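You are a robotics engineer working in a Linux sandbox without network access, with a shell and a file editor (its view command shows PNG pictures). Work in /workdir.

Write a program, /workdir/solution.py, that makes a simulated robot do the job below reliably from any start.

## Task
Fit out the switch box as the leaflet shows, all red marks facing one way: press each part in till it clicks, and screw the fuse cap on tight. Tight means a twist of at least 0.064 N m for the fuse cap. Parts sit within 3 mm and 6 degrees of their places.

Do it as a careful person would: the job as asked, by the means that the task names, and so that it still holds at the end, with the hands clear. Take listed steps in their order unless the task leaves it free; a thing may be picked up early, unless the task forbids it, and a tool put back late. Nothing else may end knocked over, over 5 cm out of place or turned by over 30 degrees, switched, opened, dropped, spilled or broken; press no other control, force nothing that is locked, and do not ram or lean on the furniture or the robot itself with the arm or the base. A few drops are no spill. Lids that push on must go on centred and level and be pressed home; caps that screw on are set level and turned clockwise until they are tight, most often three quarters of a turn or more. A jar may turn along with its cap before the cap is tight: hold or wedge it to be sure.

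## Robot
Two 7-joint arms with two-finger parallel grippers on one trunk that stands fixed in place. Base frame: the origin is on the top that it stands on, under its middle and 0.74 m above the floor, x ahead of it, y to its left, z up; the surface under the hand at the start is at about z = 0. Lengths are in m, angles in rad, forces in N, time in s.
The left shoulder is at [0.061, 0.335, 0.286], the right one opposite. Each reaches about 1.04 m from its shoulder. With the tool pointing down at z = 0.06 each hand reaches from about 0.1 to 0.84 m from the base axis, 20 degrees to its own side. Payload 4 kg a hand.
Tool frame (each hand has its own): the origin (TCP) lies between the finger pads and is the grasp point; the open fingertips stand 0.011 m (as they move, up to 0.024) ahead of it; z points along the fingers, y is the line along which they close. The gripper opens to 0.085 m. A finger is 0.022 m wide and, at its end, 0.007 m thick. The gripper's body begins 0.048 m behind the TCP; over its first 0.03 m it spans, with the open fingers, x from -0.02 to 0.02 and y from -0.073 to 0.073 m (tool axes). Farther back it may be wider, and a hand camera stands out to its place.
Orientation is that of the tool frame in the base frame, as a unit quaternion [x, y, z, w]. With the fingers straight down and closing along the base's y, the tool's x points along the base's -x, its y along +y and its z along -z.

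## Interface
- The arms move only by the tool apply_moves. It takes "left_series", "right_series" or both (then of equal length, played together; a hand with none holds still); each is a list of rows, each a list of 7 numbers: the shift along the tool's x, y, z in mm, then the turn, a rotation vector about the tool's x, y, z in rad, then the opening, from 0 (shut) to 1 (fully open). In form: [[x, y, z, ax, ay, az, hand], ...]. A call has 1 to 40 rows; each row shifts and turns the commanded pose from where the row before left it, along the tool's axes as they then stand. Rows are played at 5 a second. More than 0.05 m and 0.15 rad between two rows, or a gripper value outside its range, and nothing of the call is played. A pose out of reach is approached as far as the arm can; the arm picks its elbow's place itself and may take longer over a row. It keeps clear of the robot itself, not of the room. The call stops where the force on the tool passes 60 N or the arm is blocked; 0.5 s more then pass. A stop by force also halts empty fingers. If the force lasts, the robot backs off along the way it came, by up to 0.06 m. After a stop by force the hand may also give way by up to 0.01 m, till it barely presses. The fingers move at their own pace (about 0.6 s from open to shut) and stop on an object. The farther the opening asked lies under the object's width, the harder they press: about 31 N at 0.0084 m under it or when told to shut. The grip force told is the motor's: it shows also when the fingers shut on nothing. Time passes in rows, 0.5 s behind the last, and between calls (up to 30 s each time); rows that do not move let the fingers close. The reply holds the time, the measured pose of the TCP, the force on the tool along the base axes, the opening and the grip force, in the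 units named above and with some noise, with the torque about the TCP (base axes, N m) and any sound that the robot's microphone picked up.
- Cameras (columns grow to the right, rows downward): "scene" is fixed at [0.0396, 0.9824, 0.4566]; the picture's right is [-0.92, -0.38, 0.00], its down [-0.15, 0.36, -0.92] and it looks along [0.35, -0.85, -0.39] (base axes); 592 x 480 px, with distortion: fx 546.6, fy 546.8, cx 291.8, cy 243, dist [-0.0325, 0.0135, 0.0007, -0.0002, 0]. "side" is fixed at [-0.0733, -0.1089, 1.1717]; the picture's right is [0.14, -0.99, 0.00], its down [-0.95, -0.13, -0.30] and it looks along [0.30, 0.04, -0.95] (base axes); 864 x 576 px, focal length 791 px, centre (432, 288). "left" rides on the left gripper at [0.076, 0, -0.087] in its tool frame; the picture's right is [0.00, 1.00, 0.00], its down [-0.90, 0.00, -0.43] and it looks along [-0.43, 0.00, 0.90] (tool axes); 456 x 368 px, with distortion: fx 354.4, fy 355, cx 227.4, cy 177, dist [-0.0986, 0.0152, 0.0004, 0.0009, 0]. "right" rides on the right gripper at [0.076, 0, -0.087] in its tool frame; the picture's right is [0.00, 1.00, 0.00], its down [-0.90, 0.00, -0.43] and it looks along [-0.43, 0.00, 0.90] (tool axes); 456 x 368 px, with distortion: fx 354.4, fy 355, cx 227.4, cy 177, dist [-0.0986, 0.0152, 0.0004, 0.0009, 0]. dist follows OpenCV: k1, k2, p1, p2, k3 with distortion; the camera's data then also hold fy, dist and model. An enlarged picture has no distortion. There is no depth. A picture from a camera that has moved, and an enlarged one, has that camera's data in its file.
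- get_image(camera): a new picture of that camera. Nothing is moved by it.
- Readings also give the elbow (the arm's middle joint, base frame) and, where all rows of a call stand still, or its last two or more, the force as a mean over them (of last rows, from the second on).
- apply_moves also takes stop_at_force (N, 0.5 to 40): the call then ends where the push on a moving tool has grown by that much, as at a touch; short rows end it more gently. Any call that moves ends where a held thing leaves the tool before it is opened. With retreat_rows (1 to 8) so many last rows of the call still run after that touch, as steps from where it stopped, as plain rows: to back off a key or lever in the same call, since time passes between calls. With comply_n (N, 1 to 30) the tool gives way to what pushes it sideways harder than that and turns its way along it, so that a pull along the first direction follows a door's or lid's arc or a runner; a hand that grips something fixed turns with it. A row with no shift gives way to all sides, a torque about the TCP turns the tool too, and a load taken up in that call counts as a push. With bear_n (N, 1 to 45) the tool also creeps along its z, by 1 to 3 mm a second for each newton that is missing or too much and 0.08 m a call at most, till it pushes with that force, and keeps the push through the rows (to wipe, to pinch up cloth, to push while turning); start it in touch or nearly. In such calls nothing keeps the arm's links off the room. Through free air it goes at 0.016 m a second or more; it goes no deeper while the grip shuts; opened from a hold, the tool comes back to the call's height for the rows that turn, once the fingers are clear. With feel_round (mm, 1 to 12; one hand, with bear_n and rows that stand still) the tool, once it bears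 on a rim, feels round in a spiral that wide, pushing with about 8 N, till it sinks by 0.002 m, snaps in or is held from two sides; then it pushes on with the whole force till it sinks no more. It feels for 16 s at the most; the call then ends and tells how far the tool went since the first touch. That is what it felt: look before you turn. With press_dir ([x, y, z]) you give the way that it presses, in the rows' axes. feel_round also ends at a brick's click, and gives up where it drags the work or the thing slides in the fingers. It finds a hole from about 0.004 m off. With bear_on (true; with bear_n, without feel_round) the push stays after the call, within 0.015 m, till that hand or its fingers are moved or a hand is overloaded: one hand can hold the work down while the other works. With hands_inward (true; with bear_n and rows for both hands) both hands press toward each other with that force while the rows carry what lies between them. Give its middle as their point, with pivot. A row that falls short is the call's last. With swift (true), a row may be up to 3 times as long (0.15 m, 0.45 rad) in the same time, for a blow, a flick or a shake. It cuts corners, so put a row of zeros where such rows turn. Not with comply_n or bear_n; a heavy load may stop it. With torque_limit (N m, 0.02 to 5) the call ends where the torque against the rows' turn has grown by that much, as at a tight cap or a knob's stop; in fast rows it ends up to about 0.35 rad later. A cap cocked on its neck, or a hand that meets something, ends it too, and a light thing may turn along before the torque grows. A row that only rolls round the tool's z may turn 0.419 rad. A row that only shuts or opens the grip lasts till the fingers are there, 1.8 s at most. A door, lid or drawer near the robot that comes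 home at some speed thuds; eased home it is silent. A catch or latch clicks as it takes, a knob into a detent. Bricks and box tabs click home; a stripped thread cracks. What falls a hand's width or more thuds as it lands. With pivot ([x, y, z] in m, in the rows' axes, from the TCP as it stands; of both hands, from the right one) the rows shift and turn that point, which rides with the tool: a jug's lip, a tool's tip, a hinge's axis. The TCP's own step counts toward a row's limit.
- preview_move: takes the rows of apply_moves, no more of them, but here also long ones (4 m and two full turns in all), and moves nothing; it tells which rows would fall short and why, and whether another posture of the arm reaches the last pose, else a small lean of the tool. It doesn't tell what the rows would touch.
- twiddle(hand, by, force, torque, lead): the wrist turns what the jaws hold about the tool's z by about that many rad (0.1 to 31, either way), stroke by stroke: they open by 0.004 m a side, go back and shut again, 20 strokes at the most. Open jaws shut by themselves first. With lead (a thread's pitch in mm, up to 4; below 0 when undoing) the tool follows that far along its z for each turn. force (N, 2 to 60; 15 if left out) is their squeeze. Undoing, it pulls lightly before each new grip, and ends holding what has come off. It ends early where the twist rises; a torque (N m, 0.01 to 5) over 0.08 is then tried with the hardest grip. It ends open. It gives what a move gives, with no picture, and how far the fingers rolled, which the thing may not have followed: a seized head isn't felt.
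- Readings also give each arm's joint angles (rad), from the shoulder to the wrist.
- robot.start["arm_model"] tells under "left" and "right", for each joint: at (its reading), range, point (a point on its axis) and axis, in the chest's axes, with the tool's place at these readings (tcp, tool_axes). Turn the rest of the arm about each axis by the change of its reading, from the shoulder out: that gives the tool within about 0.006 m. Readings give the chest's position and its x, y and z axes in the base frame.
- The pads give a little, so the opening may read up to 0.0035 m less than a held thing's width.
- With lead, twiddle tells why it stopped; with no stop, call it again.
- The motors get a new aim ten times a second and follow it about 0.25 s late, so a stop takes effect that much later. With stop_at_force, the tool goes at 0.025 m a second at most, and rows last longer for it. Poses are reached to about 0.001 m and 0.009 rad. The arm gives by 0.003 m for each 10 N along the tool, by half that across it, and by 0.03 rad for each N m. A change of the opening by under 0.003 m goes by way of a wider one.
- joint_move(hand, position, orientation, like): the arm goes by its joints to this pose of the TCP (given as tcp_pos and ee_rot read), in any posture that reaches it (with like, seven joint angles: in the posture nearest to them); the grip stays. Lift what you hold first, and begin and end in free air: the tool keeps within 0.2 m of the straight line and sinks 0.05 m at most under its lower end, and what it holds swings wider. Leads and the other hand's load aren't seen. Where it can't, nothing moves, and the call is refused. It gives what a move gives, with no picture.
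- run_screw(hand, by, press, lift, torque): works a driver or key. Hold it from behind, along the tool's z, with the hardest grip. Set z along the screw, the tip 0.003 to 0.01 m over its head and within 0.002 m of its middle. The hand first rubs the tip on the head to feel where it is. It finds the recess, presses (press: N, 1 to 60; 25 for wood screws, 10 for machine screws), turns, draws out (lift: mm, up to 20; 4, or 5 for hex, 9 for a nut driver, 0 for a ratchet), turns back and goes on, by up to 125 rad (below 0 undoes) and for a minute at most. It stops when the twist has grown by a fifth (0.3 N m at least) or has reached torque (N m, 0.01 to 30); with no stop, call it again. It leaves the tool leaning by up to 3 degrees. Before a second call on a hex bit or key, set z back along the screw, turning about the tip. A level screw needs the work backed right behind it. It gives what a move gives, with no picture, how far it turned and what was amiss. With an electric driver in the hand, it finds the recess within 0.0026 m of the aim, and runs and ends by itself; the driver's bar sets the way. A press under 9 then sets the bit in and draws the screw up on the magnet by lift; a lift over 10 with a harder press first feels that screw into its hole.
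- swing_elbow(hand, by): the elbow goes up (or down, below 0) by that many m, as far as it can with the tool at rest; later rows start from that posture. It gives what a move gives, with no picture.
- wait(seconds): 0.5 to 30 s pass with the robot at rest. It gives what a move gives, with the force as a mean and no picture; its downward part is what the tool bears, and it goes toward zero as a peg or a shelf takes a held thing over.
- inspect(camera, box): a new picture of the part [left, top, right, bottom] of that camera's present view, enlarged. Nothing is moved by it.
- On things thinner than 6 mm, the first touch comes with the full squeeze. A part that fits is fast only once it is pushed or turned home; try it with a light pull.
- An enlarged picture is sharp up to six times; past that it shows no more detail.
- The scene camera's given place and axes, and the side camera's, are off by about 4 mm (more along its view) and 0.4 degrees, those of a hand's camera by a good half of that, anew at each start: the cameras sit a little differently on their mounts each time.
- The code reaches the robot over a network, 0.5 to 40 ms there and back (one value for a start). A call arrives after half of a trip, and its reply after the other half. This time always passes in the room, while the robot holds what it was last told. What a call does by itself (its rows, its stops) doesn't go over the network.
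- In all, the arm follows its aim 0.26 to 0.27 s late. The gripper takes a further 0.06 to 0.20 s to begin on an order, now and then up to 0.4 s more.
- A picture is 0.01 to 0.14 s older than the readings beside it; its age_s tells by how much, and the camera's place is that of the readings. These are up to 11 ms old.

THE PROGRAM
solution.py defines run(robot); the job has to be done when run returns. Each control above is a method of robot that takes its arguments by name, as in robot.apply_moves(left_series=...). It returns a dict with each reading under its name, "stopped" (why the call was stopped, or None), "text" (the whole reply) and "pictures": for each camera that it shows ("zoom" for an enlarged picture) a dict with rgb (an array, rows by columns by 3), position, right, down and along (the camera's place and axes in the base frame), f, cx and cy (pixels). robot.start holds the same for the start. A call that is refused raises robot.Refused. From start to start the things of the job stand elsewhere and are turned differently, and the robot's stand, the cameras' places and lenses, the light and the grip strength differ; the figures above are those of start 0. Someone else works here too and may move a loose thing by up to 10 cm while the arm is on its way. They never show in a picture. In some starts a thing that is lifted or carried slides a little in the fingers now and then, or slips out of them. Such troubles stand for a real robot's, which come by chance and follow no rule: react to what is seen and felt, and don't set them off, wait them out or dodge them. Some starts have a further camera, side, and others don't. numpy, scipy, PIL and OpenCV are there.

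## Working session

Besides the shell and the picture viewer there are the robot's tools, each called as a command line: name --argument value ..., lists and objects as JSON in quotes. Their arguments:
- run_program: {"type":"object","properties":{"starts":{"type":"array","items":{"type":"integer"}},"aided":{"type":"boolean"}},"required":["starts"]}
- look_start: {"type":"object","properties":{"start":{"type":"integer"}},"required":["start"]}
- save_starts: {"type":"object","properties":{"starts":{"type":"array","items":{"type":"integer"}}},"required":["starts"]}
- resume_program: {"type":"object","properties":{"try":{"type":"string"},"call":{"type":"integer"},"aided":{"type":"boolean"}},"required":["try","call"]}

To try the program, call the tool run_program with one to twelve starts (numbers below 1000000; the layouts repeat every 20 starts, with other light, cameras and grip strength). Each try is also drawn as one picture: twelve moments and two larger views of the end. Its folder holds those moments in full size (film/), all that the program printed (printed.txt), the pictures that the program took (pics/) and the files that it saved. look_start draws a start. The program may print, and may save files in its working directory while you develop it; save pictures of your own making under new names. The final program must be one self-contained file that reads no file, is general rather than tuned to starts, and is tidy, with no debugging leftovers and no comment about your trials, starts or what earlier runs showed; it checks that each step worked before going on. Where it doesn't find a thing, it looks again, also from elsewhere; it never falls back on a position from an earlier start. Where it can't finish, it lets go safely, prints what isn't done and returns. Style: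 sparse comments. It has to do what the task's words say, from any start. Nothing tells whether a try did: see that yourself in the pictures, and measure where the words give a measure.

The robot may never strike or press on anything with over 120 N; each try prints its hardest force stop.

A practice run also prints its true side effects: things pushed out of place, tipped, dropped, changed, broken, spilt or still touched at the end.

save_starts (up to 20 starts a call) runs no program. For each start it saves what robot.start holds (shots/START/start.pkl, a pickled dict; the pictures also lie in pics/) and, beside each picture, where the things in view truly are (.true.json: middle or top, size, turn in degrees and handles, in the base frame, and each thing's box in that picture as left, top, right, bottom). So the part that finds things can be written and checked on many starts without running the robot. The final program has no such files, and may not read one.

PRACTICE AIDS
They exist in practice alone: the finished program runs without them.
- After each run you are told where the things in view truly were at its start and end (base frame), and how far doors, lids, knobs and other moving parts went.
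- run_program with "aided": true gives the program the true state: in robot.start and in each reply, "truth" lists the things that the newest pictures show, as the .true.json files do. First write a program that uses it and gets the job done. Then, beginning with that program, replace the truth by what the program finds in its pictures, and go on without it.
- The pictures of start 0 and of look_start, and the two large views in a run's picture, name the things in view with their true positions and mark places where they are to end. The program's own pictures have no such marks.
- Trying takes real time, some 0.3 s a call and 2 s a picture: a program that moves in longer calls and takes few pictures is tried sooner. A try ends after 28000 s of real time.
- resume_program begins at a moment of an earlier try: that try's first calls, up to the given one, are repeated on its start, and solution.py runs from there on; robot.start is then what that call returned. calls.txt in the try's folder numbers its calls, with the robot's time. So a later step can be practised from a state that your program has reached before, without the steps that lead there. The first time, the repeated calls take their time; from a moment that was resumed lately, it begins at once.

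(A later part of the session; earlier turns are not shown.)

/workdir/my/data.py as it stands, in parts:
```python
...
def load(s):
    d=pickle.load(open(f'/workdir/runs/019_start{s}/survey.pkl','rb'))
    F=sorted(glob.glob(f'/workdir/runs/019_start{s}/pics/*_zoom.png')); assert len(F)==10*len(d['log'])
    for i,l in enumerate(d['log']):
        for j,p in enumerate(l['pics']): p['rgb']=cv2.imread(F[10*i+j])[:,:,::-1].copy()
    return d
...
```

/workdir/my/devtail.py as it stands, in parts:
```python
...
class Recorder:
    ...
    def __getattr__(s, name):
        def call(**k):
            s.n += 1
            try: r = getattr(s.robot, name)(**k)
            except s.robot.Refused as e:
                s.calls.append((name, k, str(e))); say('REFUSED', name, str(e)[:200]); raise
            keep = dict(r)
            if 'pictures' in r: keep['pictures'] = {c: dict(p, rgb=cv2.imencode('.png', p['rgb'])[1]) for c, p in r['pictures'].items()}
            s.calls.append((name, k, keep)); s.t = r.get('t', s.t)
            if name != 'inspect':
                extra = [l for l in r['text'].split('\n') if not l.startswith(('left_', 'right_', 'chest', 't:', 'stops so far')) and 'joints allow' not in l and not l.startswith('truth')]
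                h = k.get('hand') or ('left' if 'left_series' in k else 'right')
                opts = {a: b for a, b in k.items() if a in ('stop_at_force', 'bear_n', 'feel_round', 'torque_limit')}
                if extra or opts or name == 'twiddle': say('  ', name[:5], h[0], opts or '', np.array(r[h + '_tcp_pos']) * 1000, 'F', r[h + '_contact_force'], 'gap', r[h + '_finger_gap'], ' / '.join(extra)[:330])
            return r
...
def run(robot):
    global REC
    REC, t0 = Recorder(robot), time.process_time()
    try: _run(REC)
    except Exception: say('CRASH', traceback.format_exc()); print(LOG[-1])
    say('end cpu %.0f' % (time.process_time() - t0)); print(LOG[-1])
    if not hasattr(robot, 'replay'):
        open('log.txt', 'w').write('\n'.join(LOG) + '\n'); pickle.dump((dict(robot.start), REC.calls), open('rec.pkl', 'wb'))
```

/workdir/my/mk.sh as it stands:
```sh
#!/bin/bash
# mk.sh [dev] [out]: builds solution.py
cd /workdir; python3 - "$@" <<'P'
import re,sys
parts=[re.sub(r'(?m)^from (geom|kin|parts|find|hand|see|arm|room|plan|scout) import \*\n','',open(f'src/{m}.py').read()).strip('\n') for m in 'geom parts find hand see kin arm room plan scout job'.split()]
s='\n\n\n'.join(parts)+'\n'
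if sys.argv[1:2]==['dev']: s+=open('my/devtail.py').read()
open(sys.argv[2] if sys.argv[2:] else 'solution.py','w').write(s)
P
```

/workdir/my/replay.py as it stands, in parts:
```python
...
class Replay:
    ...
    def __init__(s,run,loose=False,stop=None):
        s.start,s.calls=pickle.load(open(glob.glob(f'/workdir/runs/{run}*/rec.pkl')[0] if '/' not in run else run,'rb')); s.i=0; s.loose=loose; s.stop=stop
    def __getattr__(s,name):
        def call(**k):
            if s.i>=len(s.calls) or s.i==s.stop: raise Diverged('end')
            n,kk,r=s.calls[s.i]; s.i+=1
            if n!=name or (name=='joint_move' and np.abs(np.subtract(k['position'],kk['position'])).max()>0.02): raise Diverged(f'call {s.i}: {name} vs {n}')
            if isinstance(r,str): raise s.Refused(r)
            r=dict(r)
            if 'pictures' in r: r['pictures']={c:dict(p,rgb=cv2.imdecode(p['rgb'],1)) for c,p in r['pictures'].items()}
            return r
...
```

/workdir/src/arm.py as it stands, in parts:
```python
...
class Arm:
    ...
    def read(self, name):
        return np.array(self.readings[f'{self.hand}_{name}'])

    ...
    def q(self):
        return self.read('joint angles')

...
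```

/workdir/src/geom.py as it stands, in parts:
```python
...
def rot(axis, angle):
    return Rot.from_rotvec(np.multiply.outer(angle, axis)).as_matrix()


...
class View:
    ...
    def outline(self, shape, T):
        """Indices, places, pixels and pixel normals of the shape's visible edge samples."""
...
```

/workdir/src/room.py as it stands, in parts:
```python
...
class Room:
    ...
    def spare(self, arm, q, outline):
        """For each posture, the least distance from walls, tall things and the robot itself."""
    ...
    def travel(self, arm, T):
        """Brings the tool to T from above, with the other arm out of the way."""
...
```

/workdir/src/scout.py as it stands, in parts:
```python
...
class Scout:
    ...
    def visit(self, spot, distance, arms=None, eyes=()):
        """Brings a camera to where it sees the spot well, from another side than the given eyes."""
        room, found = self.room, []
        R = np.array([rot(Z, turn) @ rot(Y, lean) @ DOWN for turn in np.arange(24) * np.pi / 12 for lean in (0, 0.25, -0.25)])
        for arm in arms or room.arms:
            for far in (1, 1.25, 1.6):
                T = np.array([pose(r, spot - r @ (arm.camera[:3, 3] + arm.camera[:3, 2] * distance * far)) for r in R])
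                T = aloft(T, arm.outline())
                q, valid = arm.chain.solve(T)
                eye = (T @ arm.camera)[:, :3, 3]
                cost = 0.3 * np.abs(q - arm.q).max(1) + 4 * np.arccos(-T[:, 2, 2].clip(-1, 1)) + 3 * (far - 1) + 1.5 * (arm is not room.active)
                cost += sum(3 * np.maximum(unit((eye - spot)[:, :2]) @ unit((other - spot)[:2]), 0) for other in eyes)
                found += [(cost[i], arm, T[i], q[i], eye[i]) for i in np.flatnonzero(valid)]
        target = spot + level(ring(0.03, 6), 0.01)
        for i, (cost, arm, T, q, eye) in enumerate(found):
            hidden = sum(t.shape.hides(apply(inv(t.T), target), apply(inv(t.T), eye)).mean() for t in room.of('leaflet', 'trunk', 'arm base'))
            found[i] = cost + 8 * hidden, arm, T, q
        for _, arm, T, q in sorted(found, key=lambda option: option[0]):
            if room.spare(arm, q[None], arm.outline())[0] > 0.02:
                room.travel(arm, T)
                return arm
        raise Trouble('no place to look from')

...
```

```bash
cd /workdir && ls -la runs/020_start9 runs/020_start4; ls runs/020_start9/pics | wc -l; du -sh runs/020_start9; find / -name "rec.pkl" -o -name "log.txt" 2>/dev/null | grep -v ^/proc | head; tail -3 runs/020_start9/printed.txt; ls -la runs/019_start20
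```

```text
runs/020_start4:
total 1312
drwxr-xr-x  4 agent agent    4096 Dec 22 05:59 .
drwxr-xr-x 38 agent agent    4096 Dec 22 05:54 ..
-rw-r--r--  1 agent agent    1747 Jan  1  1970 calls.txt
drwxr-xr-x  2 agent agent    4096 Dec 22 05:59 film
-rw-r--r--  1 agent agent 1225932 Jan  1  1970 film.png
drwxr-xr-x  2 agent agent    4096 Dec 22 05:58 pics
-rw-r--r--  1 agent agent     230 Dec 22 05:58 printed.txt
-rw-r--r--  1 agent agent   86660 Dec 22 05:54 solution.py

runs/020_start9:
total 1328
drwxr-xr-x  4 agent agent    4096 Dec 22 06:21 .
drwxr-xr-x 38 agent agent    4096 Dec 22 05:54 ..
-rw-r--r--  1 agent agent   13591 Jan  1  1970 calls.txt
drwxr-xr-x  2 agent agent    4096 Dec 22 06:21 film
-rw-r--r--  1 agent agent 1213080 Jan  1  1970 film.png
drwxr-xr-x  2 agent agent   20480 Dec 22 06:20 pics
-rw-r--r--  1 agent agent     367 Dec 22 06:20 printed.txt
-rw-r--r--  1 agent agent   86660 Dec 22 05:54 solution.py
444
48M	runs/020_start9
Stopped: stopped in row 3 (right hand): the held thing left the tool; the commanded pose is now the measured one.
The switch box is fitted out.
 614 1075.3 end cpu 156
total 4296
drwxr-xr-x  4 agent agent    4096 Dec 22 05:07 .
drwxr-xr-x 38 agent agent    4096 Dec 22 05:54 ..
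-rw-r--r--  1 agent agent    1537 Jan  1  1970 calls.txt
drwxr-xr-x  2 agent agent    4096 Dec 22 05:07 film
-rw-r--r--  1 agent agent  940298 Jan  1  1970 film.png
drwxr-xr-x  2 agent agent    4096 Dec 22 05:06 pics
-rw-r--r--  1 agent agent       0 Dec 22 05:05 printed.txt
-rw-r--r--  1 agent agent   22109 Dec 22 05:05 solution.py
-rw-r--r--  1 agent agent 3410557 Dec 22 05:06 survey.pkl
```

```bash
cd /workdir && ls runs/020_start9/pics | head -8; python3 - <<'E'
s=open('my/devtail.py').read()
s=s.replace("dict(p, rgb=cv2.imencode('.png', p['rgb'])[1])","dict(p, rgb=int(p['rgb'].sum()))")
s=s.replace("if not hasattr(robot, 'replay'):","if type(robot).__name__ != 'Replay':")
open('my/devtail.py','w').write(s)
s=open('my/replay.py').read()
s=s.replace("s.start,s.calls=pickle.load(open(glob.glob(f'/workdir/runs/{run}*/rec.pkl')[0] if '/' not in run else run,'rb')); s.i=0;","s.dir=f'/workdir/runs/{run}'; s.start,s.calls=pickle.load(open(s.dir+'/rec.pkl','rb')); s.files=sorted(glob.glob(s.dir+'/pics/*_zoom.png')); s.k=0; s.i=0;")
s=s.replace("if 'pictures' in r: r['pictures']={c:dict(p,rgb=cv2.imdecode(p['rgb'],1)) for c,p in r['pictures'].items()}",
"""if name=='inspect':
                p=r['pictures']['zoom']; rgb=cv2.imread(s.files[s.k])[:,:,::-1].copy(); s.k+=1; assert int(rgb.sum())==p['rgb']; r['pictures']={'zoom':dict(p,rgb=rgb)}""")
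open('my/replay.py','w').write(s)
E
my/mk.sh dev
```

```text
000_left.json
000_left.png
000_right.json
000_right.png
000_scene.json
000_scene.png
000_side.json
000_side.png
```

View /workdir/runs/020_start9/film.png

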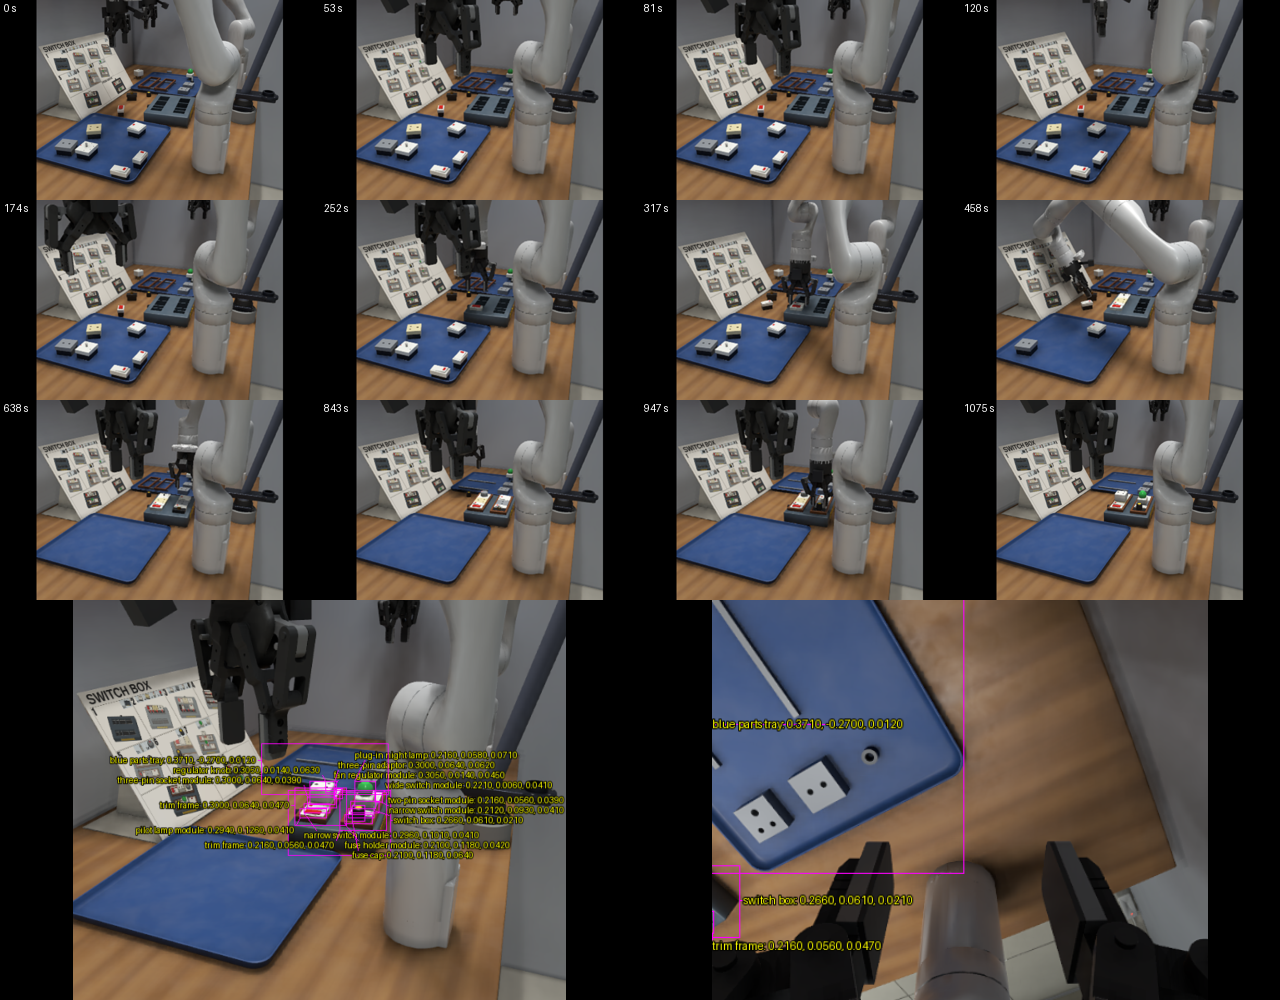

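```bash
cd /workdir && python3 - <<'E'
s=open('src/scout.py').read()
s=s.replace("""            if room.spare(arm, q[None], arm.outline())[0] > 0.02:
                room.travel(arm, T)
                return arm
""","""            if room.spare(arm, q[None], arm.outline())[0] > 0.025:
                try:
                    room.travel(arm, T)
                    return arm
                except Trouble:
                    tries += 1
                    if tries > 3:
                        raise
""").replace("room, found = self.room, []\n        R = np.array([rot(Z, turn)","room, found, tries = self.room, [], 0\n        R = np.array([rot(Z, turn)")
open('src/scout.py','w').write(s)
E
my/mk.sh dev
```

```text
(no output)
```

run_program --starts '[4,9,0,5]' --aided true

```text
start 4: the program did not end by itself; ended at 378 s after 152 calls; force stops 0; side effects: none; picture: runs/021_start4/film.png
truly, at the start (base frame, m): cartridge fuse middle [0.258, -0.355, 0.02], turned -85.0 degrees; switch box middle [0.269, 0.028, 0.021], turned 76.0 degrees; pilot lamp module middle [0.32, 0.357, 0.021], turned -32.0 degrees; narrow switch module middle [0.354, 0.235, 0.021], turned 116.0 degrees; three-pin socket module middle [0.413, 0.326, 0.019], turned 157.0 degrees; fan regulator module middle [0.371, 0.43, 0.025], turned -125.0 degrees; fuse holder module middle [0.24, 0.323, 0.022], turned 38.0 degrees; narrow switch module middle [0.674, 0.299, 0.017], turned 68.0 degrees; two-pin socket module middle [0.464, 0.44, 0.019], turned 124.0 degrees; wide switch module middle [0.471, 0.092, 0.017], turned -142.0 degrees; trim frame middle [0.358, -0.241, 0.016], turned -85.0 degrees; trim frame middle [0.443, -0.234, 0.016], turned -85.0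 degrees; regulator knob middle [0.419, -0.36, 0.013], turned 71.0 degrees; fuse cap middle [0.205, -0.156, 0.014], turned 88.0 degrees; three-pin adaptor middle [0.297, -0.404, 0.028], turned 74.0 degrees; plug-in night lamp middle [0.216, -0.396, 0.035], turned 99.0 degrees
truly, at the end (base frame, m): cartridge fuse middle [0.258, -0.355, 0.02], turned -85.0 degrees; switch box middle [0.269, 0.028, 0.021], turned 76.0 degrees; pilot lamp module middle [0.32, 0.357, 0.021], turned -32.0 degrees; narrow switch module middle [0.354, 0.235, 0.021], turned 116.0 degrees; three-pin socket module middle [0.413, 0.326, 0.019], turned 157.0 degrees; fan regulator module middle [0.371, 0.43, 0.025], turned -125.0 degrees; fuse holder module middle [0.24, 0.323, 0.022], turned 38.0 degrees; narrow switch module middle [0.674, 0.299, 0.017], turned 68.0 degrees; two-pin socket module middle [0.464, 0.44, 0.019], turned 124.0 degrees; wide switch module middle [0.471, 0.092, 0.017], turned -142.0 degrees; trim frame middle [0.358, -0.241, 0.016], turned -85.0 degrees; trim frame middle [0.443, -0.234, 0.016], turned -85.0 degrees; regulator knob middle [0.419, -0.36, 0.013], turned 71.0 degrees; fuse cap middle [0.205, -0.156, 0.014], turned 88.0 degrees; three-pin adaptor middle [0.297, -0.404, 0.028], turned 74.0 degrees; plug-in night lamp middle [0.216, -0.396, 0.035], turned 99.0 degrees

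start 9: the program ran to its end; ended at 727 s after 409 calls; force stops 0; side effects: none; picture: runs/021_start9/film.png
truly, at the start (base frame, m): cartridge fuse middle [0.276, -0.335, 0.02], turned -90.0 degrees; switch box middle [0.266, 0.061, 0.021], turned -84.0 degrees; pilot lamp module middle [0.437, 0.136, 0.017], turned -156.0 degrees; narrow switch module middle [0.251, 0.479, 0.021], turned 91.0 degrees; three-pin socket module middle [0.435, 0.318, 0.019], turned 120.0 degrees; fan regulator module middle [0.389, 0.423, 0.025], turned -89.0 degrees; fuse holder module middle [0.465, -0.015, 0.018], turned 113.0 degrees; narrow switch module middle [0.23, 0.407, 0.021], turned 177.0 degrees; two-pin socket module middle [0.454, 0.43, 0.019], turned -169.0 degrees; wide switch module middle [0.31, 0.26, 0.021], turned -96.0 degrees; trim frame middle [0.386, -0.23, 0.016], turned -90.0 degrees; trim frame middle [0.471, -0.23, 0.016], turned -90.0 degrees; regulator knob middle [0.447, -0.467, 0.009], turned -141.0 degrees; fuse cap middle [0.414, -0.084, 0.01], turned -96.0 degrees; three-pin adaptor middle [0.574, -0.317, 0.024], turned 156.0 degrees; plug-in night lamp middle [0.301, -0.386, 0.035], turned 85.0 degrees
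truly, at the end (base frame, m): cartridge fuse middle [0.276, -0.335, 0.02], turned -90.0 degrees; switch box middle [0.266, 0.061, 0.021], turned -84.0 degrees; pilot lamp module middle [0.294, 0.126, 0.041], turned 95.0 degrees; narrow switch module middle [0.297, 0.101, 0.041], turned -85.0 degrees; three-pin socket module middle [0.3, 0.064, 0.039], turned -84.0 degrees; fan regulator module middle [0.305, 0.015, 0.045], turned -84.0 degrees; fuse holder module middle [0.21, 0.118, 0.042], turned 96.0 degrees; narrow switch module middle [0.213, 0.093, 0.041], turned -84.0 degrees; two-pin socket module middle [0.217, 0.056, 0.039], turned 96.0 degrees; wide switch module middle [0.222, 0.006, 0.041], turned -84.0 degrees; trim frame middle [0.386, -0.23, 0.016], turned -90.0 degrees; trim frame middle [0.301, 0.064, 0.047], turned -84.0 degrees; regulator knob middle [0.447, -0.467, 0.009], turned -141.0 degrees; fuse cap middle [0.414, -0.084, 0.01], turned -96.0 degrees; three-pin adaptor middle [0.574, -0.317, 0.024], turned 156.0 degrees; plug-in night lamp middle [0.301, -0.386, 0.035], turned 85.0 degrees
Stopped: stopped in row 3 (right hand): the held thing left the tool; the commanded pose is now the measured one.
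Not done: frame, fuse, knob, fuse cap, adaptor, night lamp.
 409  726.7 end cpu 93

start 0: the program ran to its end; ended at 1544 s after 803 calls; force stops 0; side effects: none; picture: runs/021_start0/film.png
truly, at the start (base frame, m): cartridge fuse middle [0.272, -0.378, 0.02], turned -89.0 degrees; switch box middle [0.361, -0.03, 0.021], turned -92.0 degrees; pilot lamp module middle [0.623, 0.242, 0.017], turned 92.0 degrees; narrow switch module middle [0.43, 0.408, 0.021], turned 12.0 degrees; three-pin socket module middle [0.401, 0.334, 0.019], turned 92.0 degrees; fan regulator module middle [0.306, 0.366, 0.025], turned -153.0 degrees; fuse holder module middle [0.491, 0.362, 0.022], turned -151.0 degrees; narrow switch module middle [0.257, 0.23, 0.021], turned -179.0 degrees; two-pin socket module middle [0.307, 0.522, 0.015], turned -49.0 degrees; wide switch module middle [0.196, -0.036, 0.017], turned -30.0 degrees; trim frame middle [0.38, -0.271, 0.016], turned -89.0 degrees; trim frame middle [0.465, -0.27, 0.016], turned -89.0 degrees; regulator knob middle [0.425, -0.544, 0.009], turned 38.0 degrees; fuse cap middle [0.298, -0.439, 0.014], turned -72.0 degrees; three-pin adaptor middle [0.153, 0.09, 0.024], turned -30.0 degrees; plug-in night lamp middle [0.224, -0.288, 0.026], turned -93.0 degrees
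truly, at the end (base frame, m): cartridge fuse middle [0.323, 0.05, 0.069], turned -33.0 degrees; switch box middle [0.361, -0.031, 0.021], turned -92.0 degrees; pilot lamp module middle [0.397, 0.031, 0.041], turned -91.0 degrees; narrow switch module middle [0.397, 0.006, 0.041], turned -92.0 degrees; three-pin socket module middle [0.395, -0.032, 0.039], turned -92.0 degrees; fan regulator module middle [0.393, -0.082, 0.045], turned -92.0 degrees; fuse holder module middle [0.313, 0.034, 0.042], turned 88.0 degrees; narrow switch module middle [0.312, 0.009, 0.041], turned -92.0 degrees; two-pin socket module middle [0.311, -0.029, 0.039], turned -92.0 degrees; wide switch module middle [0.309, -0.079, 0.041], turned -92.0 degrees; trim frame middle [0.395, -0.032, 0.047], turned -92.0 degrees; trim frame middle [0.311, -0.029, 0.047], turned -92.0 degrees; regulator knob middle [0.425, -0.544, 0.009], turned 38.0 degrees; fuse cap middle [0.298, -0.439, 0.014], turned -72.0 degrees; three-pin adaptor middle [0.153, 0.09, 0.024], turned -30.0 degrees; plug-in night lamp middle [0.224, -0.288, 0.026], turned -93.0 degrees
narrow switch: no way to grip the narrow switch
narrow switch: the narrow switch cannot be fitted as it is held
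narrow switch: the narrow switch cannot be fitted as it is held
wide switch: the wide switch was not in the grip
fuse: no way to grip the fuse
fuse: no way to grip the fuse
fuse: the fuse is not at its seat
fuse: no way to grip the fuse
Stopped: the fuse could not be fitted.
Not done: fuse, knob, fuse cap, adaptor, night lamp.
 803 1544.3 end cpu 356

start 5: the program did not end by itself; ended at 154 s after 75 calls; force stops 0; side effects: none; picture: runs/021_start5/film.png
truly, at the start (base frame, m): cartridge fuse middle [0.265, -0.334, 0.02], turned -86.0 degrees; switch box middle [0.416, 0.059, 0.021], turned -86.0 degrees; pilot lamp module middle [0.31, 0.32, 0.021], turned 159.0 degrees; narrow switch module middle [0.363, 0.386, 0.021], turned -178.0 degrees; three-pin socket module middle [0.24, 0.309, 0.019], turned 173.0 degrees; fan regulator module middle [0.419, 0.475, 0.025], turned 82.0 degrees; fuse holder module middle [0.239, 0.368, 0.022], turned 75.0 degrees; narrow switch module middle [0.367, 0.267, 0.021], turned 68.0 degrees; two-pin socket module middle [0.256, -0.019, 0.015], turned -62.0 degrees; wide switch module middle [0.448, 0.296, 0.021], turned 11.0 degrees; trim frame middle [0.368, -0.222, 0.016], turned -86.0 degrees; trim frame middle [0.452, -0.217, 0.016], turned -86.0 degrees; regulator knob middle [0.358, -0.506, 0.009], turned -1.0 degrees; fuse cap middle [0.314, -0.335, 0.014], turned 55.0 degrees; three-pin adaptor middle [0.173, -0.382, 0.021], turned -70.0 degrees; plug-in night lamp middle [0.259, -0.083, 0.02], turned -112.0 degrees
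truly, at the end (base frame, m): cartridge fuse middle [0.265, -0.334, 0.02], turned -86.0 degrees; switch box middle [0.416, 0.059, 0.021], turned -86.0 degrees; pilot lamp module middle [0.31, 0.32, 0.021], turned 159.0 degrees; narrow switch module middle [0.363, 0.386, 0.021], turned -178.0 degrees; three-pin socket module middle [0.24, 0.309, 0.019], turned 173.0 degrees; fan regulator module middle [0.419, 0.475, 0.025], turned 82.0 degrees; fuse holder module middle [0.239, 0.368, 0.022], turned 75.0 degrees; narrow switch module middle [0.367, 0.267, 0.021], turned 68.0 degrees; two-pin socket module middle [0.256, -0.019, 0.015], turned -62.0 degrees; wide switch module middle [0.448, 0.296, 0.021], turned 11.0 degrees; trim frame middle [0.368, -0.222, 0.016], turned -86.0 degrees; trim frame middle [0.452, -0.217, 0.016], turned -86.0 degrees; regulator knob middle [0.358, -0.506, 0.009], turned -1.0 degrees; fuse cap middle [0.314, -0.335, 0.014], turned 55.0 degrees; three-pin adaptor middle [0.173, -0.382, 0.021], turned -70.0 degrees; plug-in night lamp middle [0.259, -0.083, 0.02], turned -112.0 degrees
```

```bash
cd /workdir; ls runs/021_start4 runs/021_start5 runs/021_start9; cat runs/021_start5/printed.txt; free -m; dmesg 2>/dev/null | tail -3; cut -c1-200 runs/021_start9/log.txt | sed -n 1,135p
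```

```text
runs/021_start4:
calls.txt
film
film.png
pics
printed.txt
solution.py

runs/021_start5:
calls.txt
film
film.png
pics
printed.txt
solution.py

runs/021_start9:
calls.txt
film
film.png
log.txt
pics
printed.txt
rec.pkl
solution.py
               total        used        free      shared  buff/cache   available
Mem:            3984         341        3633          13         230        3643
Swap:              0           0           0
  24   55.8 visit right [266.4  62.   21. ] 0.42
  26   60.6 visit right [266.4  62.   21. ] 0.3
  28   65.3 visit right [266.4  62.   21. ] 0.42
  30   71.0 visit right [266.4  62.   21. ] 0.3
  31   71.0 calib right [-2.8 -1.4  1.9] [ 0.1 -0.   0.1] box [258.   59.6  -0. ] yaw -84.0 tilt 0.0 sup 0.85
  33   85.6 visit left [265.5  60.3  21. ] 0.42
  35   90.2 visit left [265.5  60.3  21. ] 0.3
  37   94.7 visit left [265.5  60.3  21. ] 0.42
  39  100.6 visit left [265.5  60.3  21. ] 0.3
  40  100.6 calib left [-0.3  1.5 -0.4] [-0.2 -0.1  0.4] box [258.   60.3  -0.1] yaw -84.4 tilt 0.0 sup 0.84
  40  100.6 table [ -56. -600.  744.  672.] | leaflet [536.6  40.5  -0. ] yaw -90.7 tilt 0.0 | box [258.   60.3  -0.1] yaw -84.4 tilt 0.0 | tray [370.  339.6  -0.1] yaw 89.9 tilt 0.0 | tray [ 369.7 -2
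  41  105.3 visit left [428. 440.   0.] 0.34
  43  105.3 add three-pin socket mid [434.3 317.5  19. ] yaw 119.7 tilt 0.0 fit 0.82 v1
  44  105.3 add fan regulator mid [388.6 423.4  24.5] yaw -89.1 tilt 0.0 fit 0.96 v1
  45  105.3 add two-pin socket mid [453.9 430.1  19. ] yaw 10.3 tilt 0.0 fit 0.95 v1
  46  105.3 add narrow switch mid [228.3 408.1  21. ] yaw 176.3 tilt 0.0 fit 0.87 v1
  47  111.0 visit left [ 596. -320.    0.] 0.34
  48  111.0 add frame mid [ 469.7 -228.8   16. ] yaw 89.8 tilt 0.0 fit 0.67 v1
  49  111.0 add adaptor mid [ 574.5 -317.2   24. ] yaw 155.7 tilt 0.0 fit 0.85 v1
  50  114.1 visit left [ 304. -396.    0.] 0.34
  51  114.1 add frame mid [ 394.4 -231.6    9. ] yaw 90.0 tilt 0.0 fit 0.70 v1
  52  114.1 add night lamp mid [ 301.3 -386.7   34.5] yaw 84.2 tilt 0.0 fit 0.85 v1
  53  114.1 add knob mid [ 447.1 -467.7    8.3] yaw -141.2 tilt 0.0 fit 0.93 v1
  55  121.8 visit left [252. 496.   0.] 0.34
  57  121.8 add narrow switch mid [250.7 479.3  21. ] yaw 90.8 tilt 0.0 fit 0.92 v1
  58  125.0 visit left [316. 268.   0.] 0.34
  60  125.0 add wide switch mid [309.5 260.4  21. ] yaw -96.5 tilt 0.0 fit 0.94 v1
  62  132.1 visit left [ 394.4 -231.6    9. ] 0.25
  63  132.1 add frame mid [ 385.5 -229.8   16. ] yaw 89.8 tilt 0.0 fit 0.75 v2
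  63  132.1 examined frame -> [1.8 8.9 7. ] [ 0.  -0.  -0.2]
  64  135.9 visit left [ 469.7 -228.8   16. ] 0.25
  65  135.9 add frame mid [ 470.6 -229.7   16.1] yaw 89.8 tilt 0.0 fit 0.75 v2
  65  135.9 examined frame -> [-0.9 -0.9  0.1] [ 0. -0. -0.]
  66  140.5 visit left [ 275.9 -333.4   19.8] 0.25
  67  140.5 add fuse mid [ 275.6 -335.3   19.9] yaw -0.9 tilt 0.0 fit 0.90 v1
  67  140.5 examined fuse -> [ 1.9 -0.3  0. ] [ 0. -0.  0.]
  69  147.8 visit left [696. 592.   0.] 0.34
  72  158.1 TROUBLE no clear way
  72  158.1 TROUBLE no clear way
  74  168.7 visit left [ -20. -356.    0.] 0.34
  78  183.1 visit left [-20. 348.   0.] 0.34
  82  197.6 visit left [ 284. -260.    0.] 0.34
  84  199.4 visit left [ 276. -188.    0.] 0.34
  86  204.5 visit left [604. 524.   0.] 0.34
  88  209.4 visit left [ 208. -188.    0.] 0.34
  91  217.8 visit left [ 96. 532.   0.] 0.34
  94  225.5 visit right [ 608. -464.    0.] 0.34
  96  225.5 add fuse mid [ 531.1 -375.8    5.9] yaw 1.6 tilt 84.1 fit 0.49 v1
  97  225.5 add adaptor mid [ 583.1 -322.    24. ] yaw -113.8 tilt 0.0 fit 0.60 v1
 100  231.9 visit right [ 532. -308.    0.] 0.34
 102  231.9 add fan regulator mid [ 554.4 -174.8   35.6] yaw 77.1 tilt 61.7 fit 0.49 v1
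 104  231.9 add fuse cap mid [ 455.  -441.4   15.5] yaw -105.5 tilt 147.7 fit 0.60 v1
 106  240.7 visit right [ 455.  -441.4   15.5] 0.25
 107  240.7 add knob mid [ 445.9 -467.1    8.3] yaw -141.0 tilt 0.0 fit 0.94 v1
 107  240.7 examined fuse cap -> [31.2  2.   8.7] [-154.7  -50.4   44. ]
 109  246.4 visit right [ 583.1 -322.    24. ] 0.25
 110  246.4 add adaptor mid [ 575.6 -318.3   23.9] yaw 156.9 tilt 6.0 fit 0.70 v2
 110  246.4 examined adaptor -> [ 0.1 -5.8 -0. ] [  5.4   3.9 -89.2]
 112  252.6 visit right [ 531.1 -375.8    5.9] 0.25
 113  252.6 examined fuse -> GONE
 115  258.6 visit right [ 554.4 -174.8   35.6] 0.25
 116  258.6 add knob mid [ 547.7 -161.8   16. ] yaw -4.8 tilt 90.9 fit 0.59 v2
 116  258.6 examined fan regulator -> [-15.3   3.4   6.1] [-33.  148.8 -16.2]
 118  264.1 visit right [ 540. -188.    0.] 0.34
 120  264.1 add fuse holder mid [464.1 -14.6  18. ] yaw 113.1 tilt 0.0 fit 0.82 v1
 121  264.1 add fuse cap mid [412.8 -84.1  10. ] yaw 4.5 tilt 0.0 fit 0.87 v1
 124  274.6 visit right [ 547.7 -161.8   16. ] 0.25
 125  274.6 add two-pin socket mid [ 558.9 -149.1   20.5] yaw -2.3 tilt 25.3 fit 0.56 v1
 125  274.6 examined knob -> [10.5 -3.8 16.5] [ 65.6 -34.9 -48.6]
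 127  285.2 visit right [ 558.9 -149.1   20.5] 0.25
 128  285.2 add two-pin socket mid [ 550.8 -139.3   30.9] yaw -2.3 tilt 10.4 fit 0.73 v1
 128  285.2 examined two-pin socket -> [-4.4 11.  12.7] [ 19.4 -26.8  -4.5]
 130  294.4 visit right [ 550.8 -139.3   30.9] 0.25
 131  294.4 add two-pin socket mid [ 559.1 -150.3   24.2] yaw -4.3 tilt 18.3 fit 0.54 v2
 131  294.4 examined two-pin socket -> [  8.5 -13.8  -7.7] [-11.5  -4.4  -2.4]
 133  307.7 visit right [ 559.1 -150.3   24.2] 0.25
 134  307.7 add two-pin socket mid [ 556.4 -153.7   20.5] yaw 89.9 tilt 12.4 fit 0.62 v1
 134  307.7 examined two-pin socket -> [-8.6  2.4 -1.6] [  1.9  32.7 -82.8]
 136  323.5 visit right [ 556.4 -153.7   20.5] 0.25
 137  323.5 add adaptor mid [ 558.2 -143.5   27.4] yaw 65.6 tilt 82.5 fit 0.67 v2
 137  323.5 examined two-pin socket -> [-11.1  25.4  18.8] [ 52.3 -86.3  90.1]
 139  331.5 visit right [ 64. 164.   0.] 0.34
 142  331.5 add fan regulator mid [-21.5 389.   35.7] yaw -115.3 tilt 64.5 fit 0.44 v1
 144  346.2 visit left [-21.5 389.   35.7] 0.25
 145  346.2 examined fan regulator -> GONE
 147  356.4 visit right [ 148. -496.    0.] 0.34
 150  359.7 visit right [ 288. -436.    0.] 0.34
 154  365.4 visit left [360. 572.   0.] 0.34
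 156  368.9 visit left [440. 196.   0.] 0.34
 158  368.9 add pilot lamp mid [436.  136.1  16.5] yaw 24.1 tilt 0.0 fit 0.91 v1
 159  368.9 add pilot lamp mid [436.1 136.1  16.5] yaw 24.0 tilt 0.0 fit 0.92 v1
 160  368.9 seek True 19 parts
 160  368.9 == pilot lamp
 160  368.9 plan direct left cost 0.8 lean 0 goal [294.2 126.7  23.9]
 162  373.6 add pilot lamp mid [436.5 135.9  16.5] yaw 23.7 tilt 0.0 fit 0.90 v2
 162  373.6 examined pilot lamp -> [ 0.3 -0.4 -0. ] [ 0.   0.  -0.3]
 166  380.3    apply l {'stop_at_force': 5} [436.6 137.3  42.9] F [0.5, 0.2, -0.1] gap 0.0652 
 168  383.2 pick True gap 45.3
 170  388.7 held [-0.2  0.   0.8] [0.  0.6 0. ] fit 0.81 0.81
 171  388.7 box [ 0.5 -0.5 -0. ] [-0.  0. -0.] sup 0.92 1150
 173  390.6 held [-0.4  0.1  0.6] [-0.   0.6  0. ] fit 0.80 0.81
 174  390.6 box [-0.3 -0.3  0. ] [ 0.  0. -0.] sup 0.89 713
 175  391.8 over [ 0.   0.3 21.2] [-0.  -0.2  0.1]
 176  394.4    apply l {'stop_at_force': 5} [293.4 125.6  79.3] F [0.9, -0.7, -0.4] gap 0.0453 stopped in row 11 (left hand): the force on the tool changed by as much as was asked; the commanded pose 
 177  396.2    apply l {'bear_n': 18} [293.7 125.5  67.2] F [-2.1, 3.1, 13.7] gap 0.0453 heard: snap
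 177  396.2 in True [-1.1 -0.  -0.9] [-0.   0.1  0.1]
 179  398.3 eased [-1.2  2.2  6.2]
 183  402.4 seated True [ 0.  -0.6 -0.3] [ 0.1 -0.1  0. ] fit 0.90
 183  402.4 done pilot lamp clicks 1
 183  402.4 == narrow switch
 183  402.4 plan direct left cost 1.1 lean 8 goal [295.9 101.4  23.9]
 186  408.6 add narrow switch mid [250.8 479.9  21. ] yaw 91.1 tilt 0.0 fit 0.95 v1
 186  408.6 examined narrow switch -> [ 0.6 -0.  -0. ] [ 0.  -0.   0.3]
 190  414.3    apply l {'stop_at_force': 5} [250.6 483.1  48.3] F [-0.2, -0.4, -0.5] gap 0.0648 
 192  417.0 pick True gap 44.8
 194  421.8 held [-0.4  0.1 -0.3] [ 0.   0.4 -0. ] fit 0.83 0.87
 195  421.8 box [-0.   0.2 -0. ] [ 0.  -0.   0.1] sup 0.87 1533
 197  423.6 held [-0.6  0.1  0.4] [ 0.   0.5 -0. ] fit 0.86 0.88
 198  423.6 box [-0.1 -0.1  0. ] [ 0.   0.  -0.3] sup 0.76 826
 199  424.8 over [ 0.1  0.1 21.4] [-0.1 -0.1 -0.1]
 200  426.6    apply l {'stop_at_force': 5} [298.2  96.   85.2] F [-0.2, 0.4, 1.1] gap 0.0448 stopped in row 6 (left hand): the force on the tool changed by as much as was asked; the commanded pose no
 201  430.9    apply l {'bear_n': 18, 'feel_round': 3} [297.4  96.4  68.4] F [-1.0, 1.3, 1.3] gap 0.0448 the left tool went since the first touch: [-0.0007, 0.0004, -0.0166] / heard: snap / stopped in
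 202  432.6    apply l {'bear_n': 18} [297.4  96.4  68.3] F [-3.2, 3.1, 18.0] gap 0.0448 
 202  432.6 in True [-0.5  0.4  0.1] [-0.2  0.6  0.1]
 204  434.8 eased [-2.3  2.4 13.5]
 208  438.4 seated True [ 0.1 -0.1 -0.1] [ 0.  -0.2 -0.1] fit 0.90
 208  438.4 done narrow switch clicks 2
 208  438.4 == three-pin socket
 208  438.4 plan direct left cost 0.1 lean 0 goal [299.7  64.1  23.9]
 211  448.2 add three-pin socket mid [434.5 318.5  19. ] yaw 119.6 tilt 0.0 fit 0.94 v1
 211  448.2 examined three-pin socket -> [ 0.7 -0.6  0. ] [ 0. -0. -0.]
 213  448.2 add knob mid [449.8 417.7  19. ] yaw -167.5 tilt 84.9 fit 0.48 v1
 216  454.1    apply l {'stop_at_force': 5} [433.7 318.4  46.6] F [0.5, 0.2, -0.2] gap 0.0648 
 218  456.8 pick True gap 45.3
 220  465.4 held [-0.6  0.2 -0.5] [-0.  -0.3  0.1] fit 0.67 0.68
```

```bash
cd /workdir && cut -c1-330 runs/021_start9/log.txt | sed 's/stopped in row \([0-9]*\) ([a-z]* hand): the force on the tool changed by as much as was asked; the commanded pose is now the measured one/TOUCH \1/' | sed -n '136,400p' | grep -v "plan direct\|examined\|eased\| pick True\|gap 0.06[0-9]* $" | cut -c1-260 | tail -95
```

```text
 221  465.4 box [ 0.2  0.1 -0. ] [-0.   0.   0.3] sup 0.79 1181
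 223  467.4 held [ 0.7  0.2 -0.4] [-0.   0.3  0.1] fit 0.73 0.73
 224  467.4 box [-0.2 -0.1  0. ] [0.  0.  0.3] sup 0.79 1014
 225  468.5 over [-0.2 -0.7 20.7] [ 0.2 -0.2  0. ]
 226  471.0    apply l {'stop_at_force': 5} [300.5  63.9  78.4] F [-0.3, -0.3, 0.8] gap 0.0453 stopped in row 10 (left hand): the force on the tool changed by as much as was asked; the commanded pose now lies on the row's line, as far along as the tool got
 227  472.8    apply l {'bear_n': 18} [300.3  63.5  66.6] F [-1.4, 1.2, 17.0] gap 0.0453 heard: snap
 227  472.8 in True [0.8 0.3 0.9] [ 0.2 -0.2  0. ]
 233  478.6 seated True [ 0.6 -0.1  0.6] [-0.1 -0.2 -0.2] fit 0.86
 233  478.6 done three-pin socket clicks 3
 233  478.6 == fan regulator
 236  485.4 add fan regulator mid [388.6 422.8  24.5] yaw -88.9 tilt 0.0 fit 0.97 v1
 240  490.9    apply l {'stop_at_force': 5} [389.8 422.8  47.8] F [0.0, 0.4, -0.4] gap 0.0591 
 244  498.2 held [-0.8  0.1  0.2] [ 0.  -0.5 -0. ] fit 0.77 0.78
 245  498.2 box [0.4 0.5 0. ] [-0.  -0.  -0.2] sup 0.86 1184
 247  500.1 held [ 0.7  0.2 -0.7] [0.  1.1 0. ] fit 0.78 0.79
 248  500.1 box [-0.1 -0.   0.1] [ 0.  -0.   0.1] sup 0.71 1037
 249  501.3 over [-0.1 -0.5 21. ] [-0.  -0.   0.1]
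 250  505.3    apply l {'stop_at_force': 5} [305.5  14.2  68. ] F [0.0, -1.0, -2.0] gap 0.0447 heard: snap
 251  507.0    apply l {'bear_n': 18} [305.5  14.2  67.9] F [-2.1, 4.7, 17.8] gap 0.0453 
 251  507.0 in True [ 0.  -0.2  0.4] [-0.  -0.4  0.1]
 257  512.6 seated True [ 0.2 -0.3 -0.3] [ 0.  -0.2  0.1] fit 0.92
 257  512.6 done fan regulator clicks 4
 257  512.6 == fuse holder
 260  516.1 add fuse holder mid [465.1 -15.   18. ] yaw 112.7 tilt 0.0 fit 0.91 v1
 268  527.0 held [-0.4  0.1 -0.2] [-0.  0.  0.] fit 0.87 0.87
 269  527.0 box [ 0.5 -0.1  0. ] [ 0.   0.  -0.2] sup 0.83 1708
 271  529.2 held [ 0.2  0.1 -0.2] [-0.   0.1  0. ] fit 0.86 0.86
 272  529.2 box [-0.1  0.4  0. ] [ 0.   0.  -0.1] sup 0.93 1016
 273  530.3 over [ 0.4 -0.2 20.6] [-0.1  0.2 -0. ]
 274  533.9    apply l {'stop_at_force': 5} [210.  117.3  71.3] F [-0.8, 2.1, -2.0] gap 0.0452 stopped in row 15 (left hand): the force on the tool changed by as much as was asked; the commanded pose now lies on the row's line, as far along as the tool got
 275  535.7    apply l {'bear_n': 18} [210.4 117.4  66. ] F [-2.7, 5.0, 16.9] gap 0.0452 heard: snap
 275  535.7 in True [ 0.5 -0.3  0.3] [-0.1 -0.1  0.1]
 281  541.5 seated True [ 0.3 -0.2  0. ] [-0.  0.  0.] fit 0.90
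 281  541.5 done fuse holder clicks 5
 281  541.5 == narrow switch
 281  541.5 plan STAGE left cost 1.3 lean 16 goal [420.  20.   0.]
 284  548.4 add narrow switch mid [229.7 407.   21. ] yaw 176.7 tilt 0.0 fit 0.89 v1
 292  559.8 held [-0.8 -0.   0.3] [ 0.  -0.6 -0. ] fit 0.85 0.88
 294  565.3    apply l {'stop_at_force': 2.5} [423.1  17.2  42.3] F [0.6, -0.4, 1.0] gap 0.0448 stopped in row 15 (left hand): the force on the tool changed by as much as was asked; the commanded pose now lies on the row's line, as far along as the tool got
 300  572.0 add narrow switch mid [419.1  20.5  17. ] yaw 134.9 tilt 0.0 fit 0.89 v1
 308  588.7 held [-0.8 -0.1  0.6] [-0.  -0.2  0. ] fit 0.66 0.67
 309  588.7 box [-0.4 -0.1  0. ] [ 0.  -0.   0.1] sup 0.75 2105
 311  590.7 held [-0.2 -0.   0.6] [-0.  -0.1  0. ] fit 0.70 0.70
 312  590.7 box [-0.3  0.6  0. ] [-0.   0.   0.1] sup 0.81 1404
 313  591.9 over [-0.7 -0.1 20.5] [ 0.1 -0.   0. ]
 314  595.7    apply l {'stop_at_force': 5} [213.   93.1  72.6] F [0.5, -0.7, -0.8] gap 0.0448 stopped in row 16 (left hand): the force on the tool changed by as much as was asked; the commanded pose now lies on the row's line, as far along as the tool got
 315  597.4    apply l {'bear_n': 18} [213.   92.8  67.1] F [-1.5, 1.7, 19.4] gap 0.0448 heard: snap
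 315  597.4 in True [ 1.   0.1 -1.1] [-0.  -0.3  0. ]
 321  603.6 seated True [-0.2 -0.1 -1.2] [ 0.   0.1 -0.1] fit 0.80
 321  603.6 done narrow switch clicks 6
 321  603.6 == two-pin socket
 324  613.7 add two-pin socket mid [454.  430.4  19. ] yaw 10.4 tilt 0.0 fit 0.94 v1
 332  625.3 held [-0.3  0.  -0.2] [-0.  -0.6  0. ] fit 0.74 0.74
 333  625.3 box [ 0.9 -0.5  0. ] [ 0.  -0.  -0.2] sup 0.80 1764
 335  627.2 held [ 0.6  0.1 -0. ] [-0.   0.6  0. ] fit 0.79 0.79
 336  627.2 box [0. 0. 0.] [-0.  -0.   0.1] sup 0.87 1057
 337  628.4 over [-0.3  0.1 20.7] [-0.   0.1  0.1]
 338  632.4    apply l {'stop_at_force': 5} [216.8  55.3  66.7] F [1.8, -0.3, -1.3] gap 0.045 heard: snap
 339  634.1    apply l {'bear_n': 18} [216.8  55.3  66.7] F [1.8, 4.4, 15.2] gap 0.045 
 339  634.1 in True [-0.3  0.7  0.1] [-0.   0.1  0.1]
 345  639.9 seated True [-0.3  0.4 -0.1] [-0.  -0.5 -0. ] fit 0.89
 345  639.9 done two-pin socket clicks 7
 345  639.9 == wide switch
 349  652.1 add wide switch mid [309.5 259.6  21. ] yaw -96.3 tilt 0.0 fit 0.84 v1
 358  664.1 held [-0.6 -0.2  0.4] [-0.  -0.3 -0. ] fit 0.65 0.65
 359  664.1 box [-0.7 -0.1 -0. ] [-0.   0.   0.2] sup 0.86 1604
 361  666.1 held [ 0.2  0.  -0.3] [ 0. -0. -0.] fit 0.69 0.69
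 362  666.1 box [ 0.2  0.3 -0. ] [-0. -0. -0.] sup 0.91 859
 363  667.4 over [ 0.4  0.5 20.7] [ 0.1  0.1 -0.1]
 364  671.3    apply r {'stop_at_force': 5} [221.8   5.6  68.1] F [0.0, -1.5, 2.3] gap 0.0449 
 365  673.1    apply r {'bear_n': 18} [222.    5.3  66.9] F [-0.3, -5.4, 17.4] gap 0.0449 heard: snap
 365  673.1 in True [ 0.9  0.7 -0.1] [ 0.2 -0.2 -0.1]
 371  678.7 seated True [-0.   0.1  0.1] [0.1 0.1 0.1] fit 0.76
 371  678.7 done wide switch clicks 8
 371  678.7 == frame
 375  684.1 add frame mid [ 470.5 -229.8   16. ] yaw 90.2 tilt 0.0 fit 0.67 v3
 377  684.1 add fuse mid [ 499.5 -280.9   19.8] yaw -8.1 tilt 0.0 fit 0.40 v1
 378  684.1 add fuse mid [ 492.1 -280.    18.3] yaw 92.5 tilt 17.4 fit 0.65 v1
 382  692.1    apply r {'stop_at_force': 5} [ 470.8 -230.    34.7] F [-0.7, 0.3, 0.5] gap 0.0727 
 386  697.2 held [ 0.5 -0.2  0.2] [ 0.   0.4 -0.1] fit 0.60 0.60
 387  697.2 box [ 0.1 -0.6  0. ] [-0.   0.   0.1] sup 0.81 2633
 389  699.0 held [ 0.1 -0.1  0.6] [-0. -0.  0.] fit 0.63 0.65
 390  699.0 box [ 0.8 -0.2  0. ] [-0.  0.  0.] sup 0.84 1611
 391  700.2 over [-0.4  0.5 14.7] [ 0.  -0.1 -0.2]
 392  703.2    apply r {'stop_at_force': 5} [300.5  63.3  67.8] F [0.0, 1.2, -0.7] gap 0.0587 
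 393  704.9    apply r {'bear_n': 18} [300.6  63.4  65.7] F [-2.8, -2.5, 19.2] gap 0.0587 
 393  704.9 in True [ 0.7 -0.3 -1. ] [ 0.  -0.2 -0.2]
 399  710.5 seated True [0.4 0.3 0.6] [-0.2  0.2 -0.2] fit 0.66
 399  710.5 PRESS frame
 403  713.2 box [-0.   0.2  0. ] [ 0.   0.  -0.1] sup 0.75 3649
 405  718.5    apply r {'stop_at_force': 4} [300.5  62.7  73.4] F [-0.5, -1.1, 2.1] gap 0.0499 
 406  720.1    apply r {'bear_n': 15} [300.9  63.1  72.7] F [-1.8, -4.4, 15.8] gap 0.0512 
 407  721.1    apply r  [300.9  63.8  85.9] F [-0.3, 1.1, 1.6] gap 0.0499 stopped in row 3 (right hand): the held thing left the tool; the commanded pose is now the measured one
 407  721.1 TROUBLE stopped in row 3 (right hand): the held thing left the tool; the commanded pose is now the measured one
 409  726.7 end cpu 93
```

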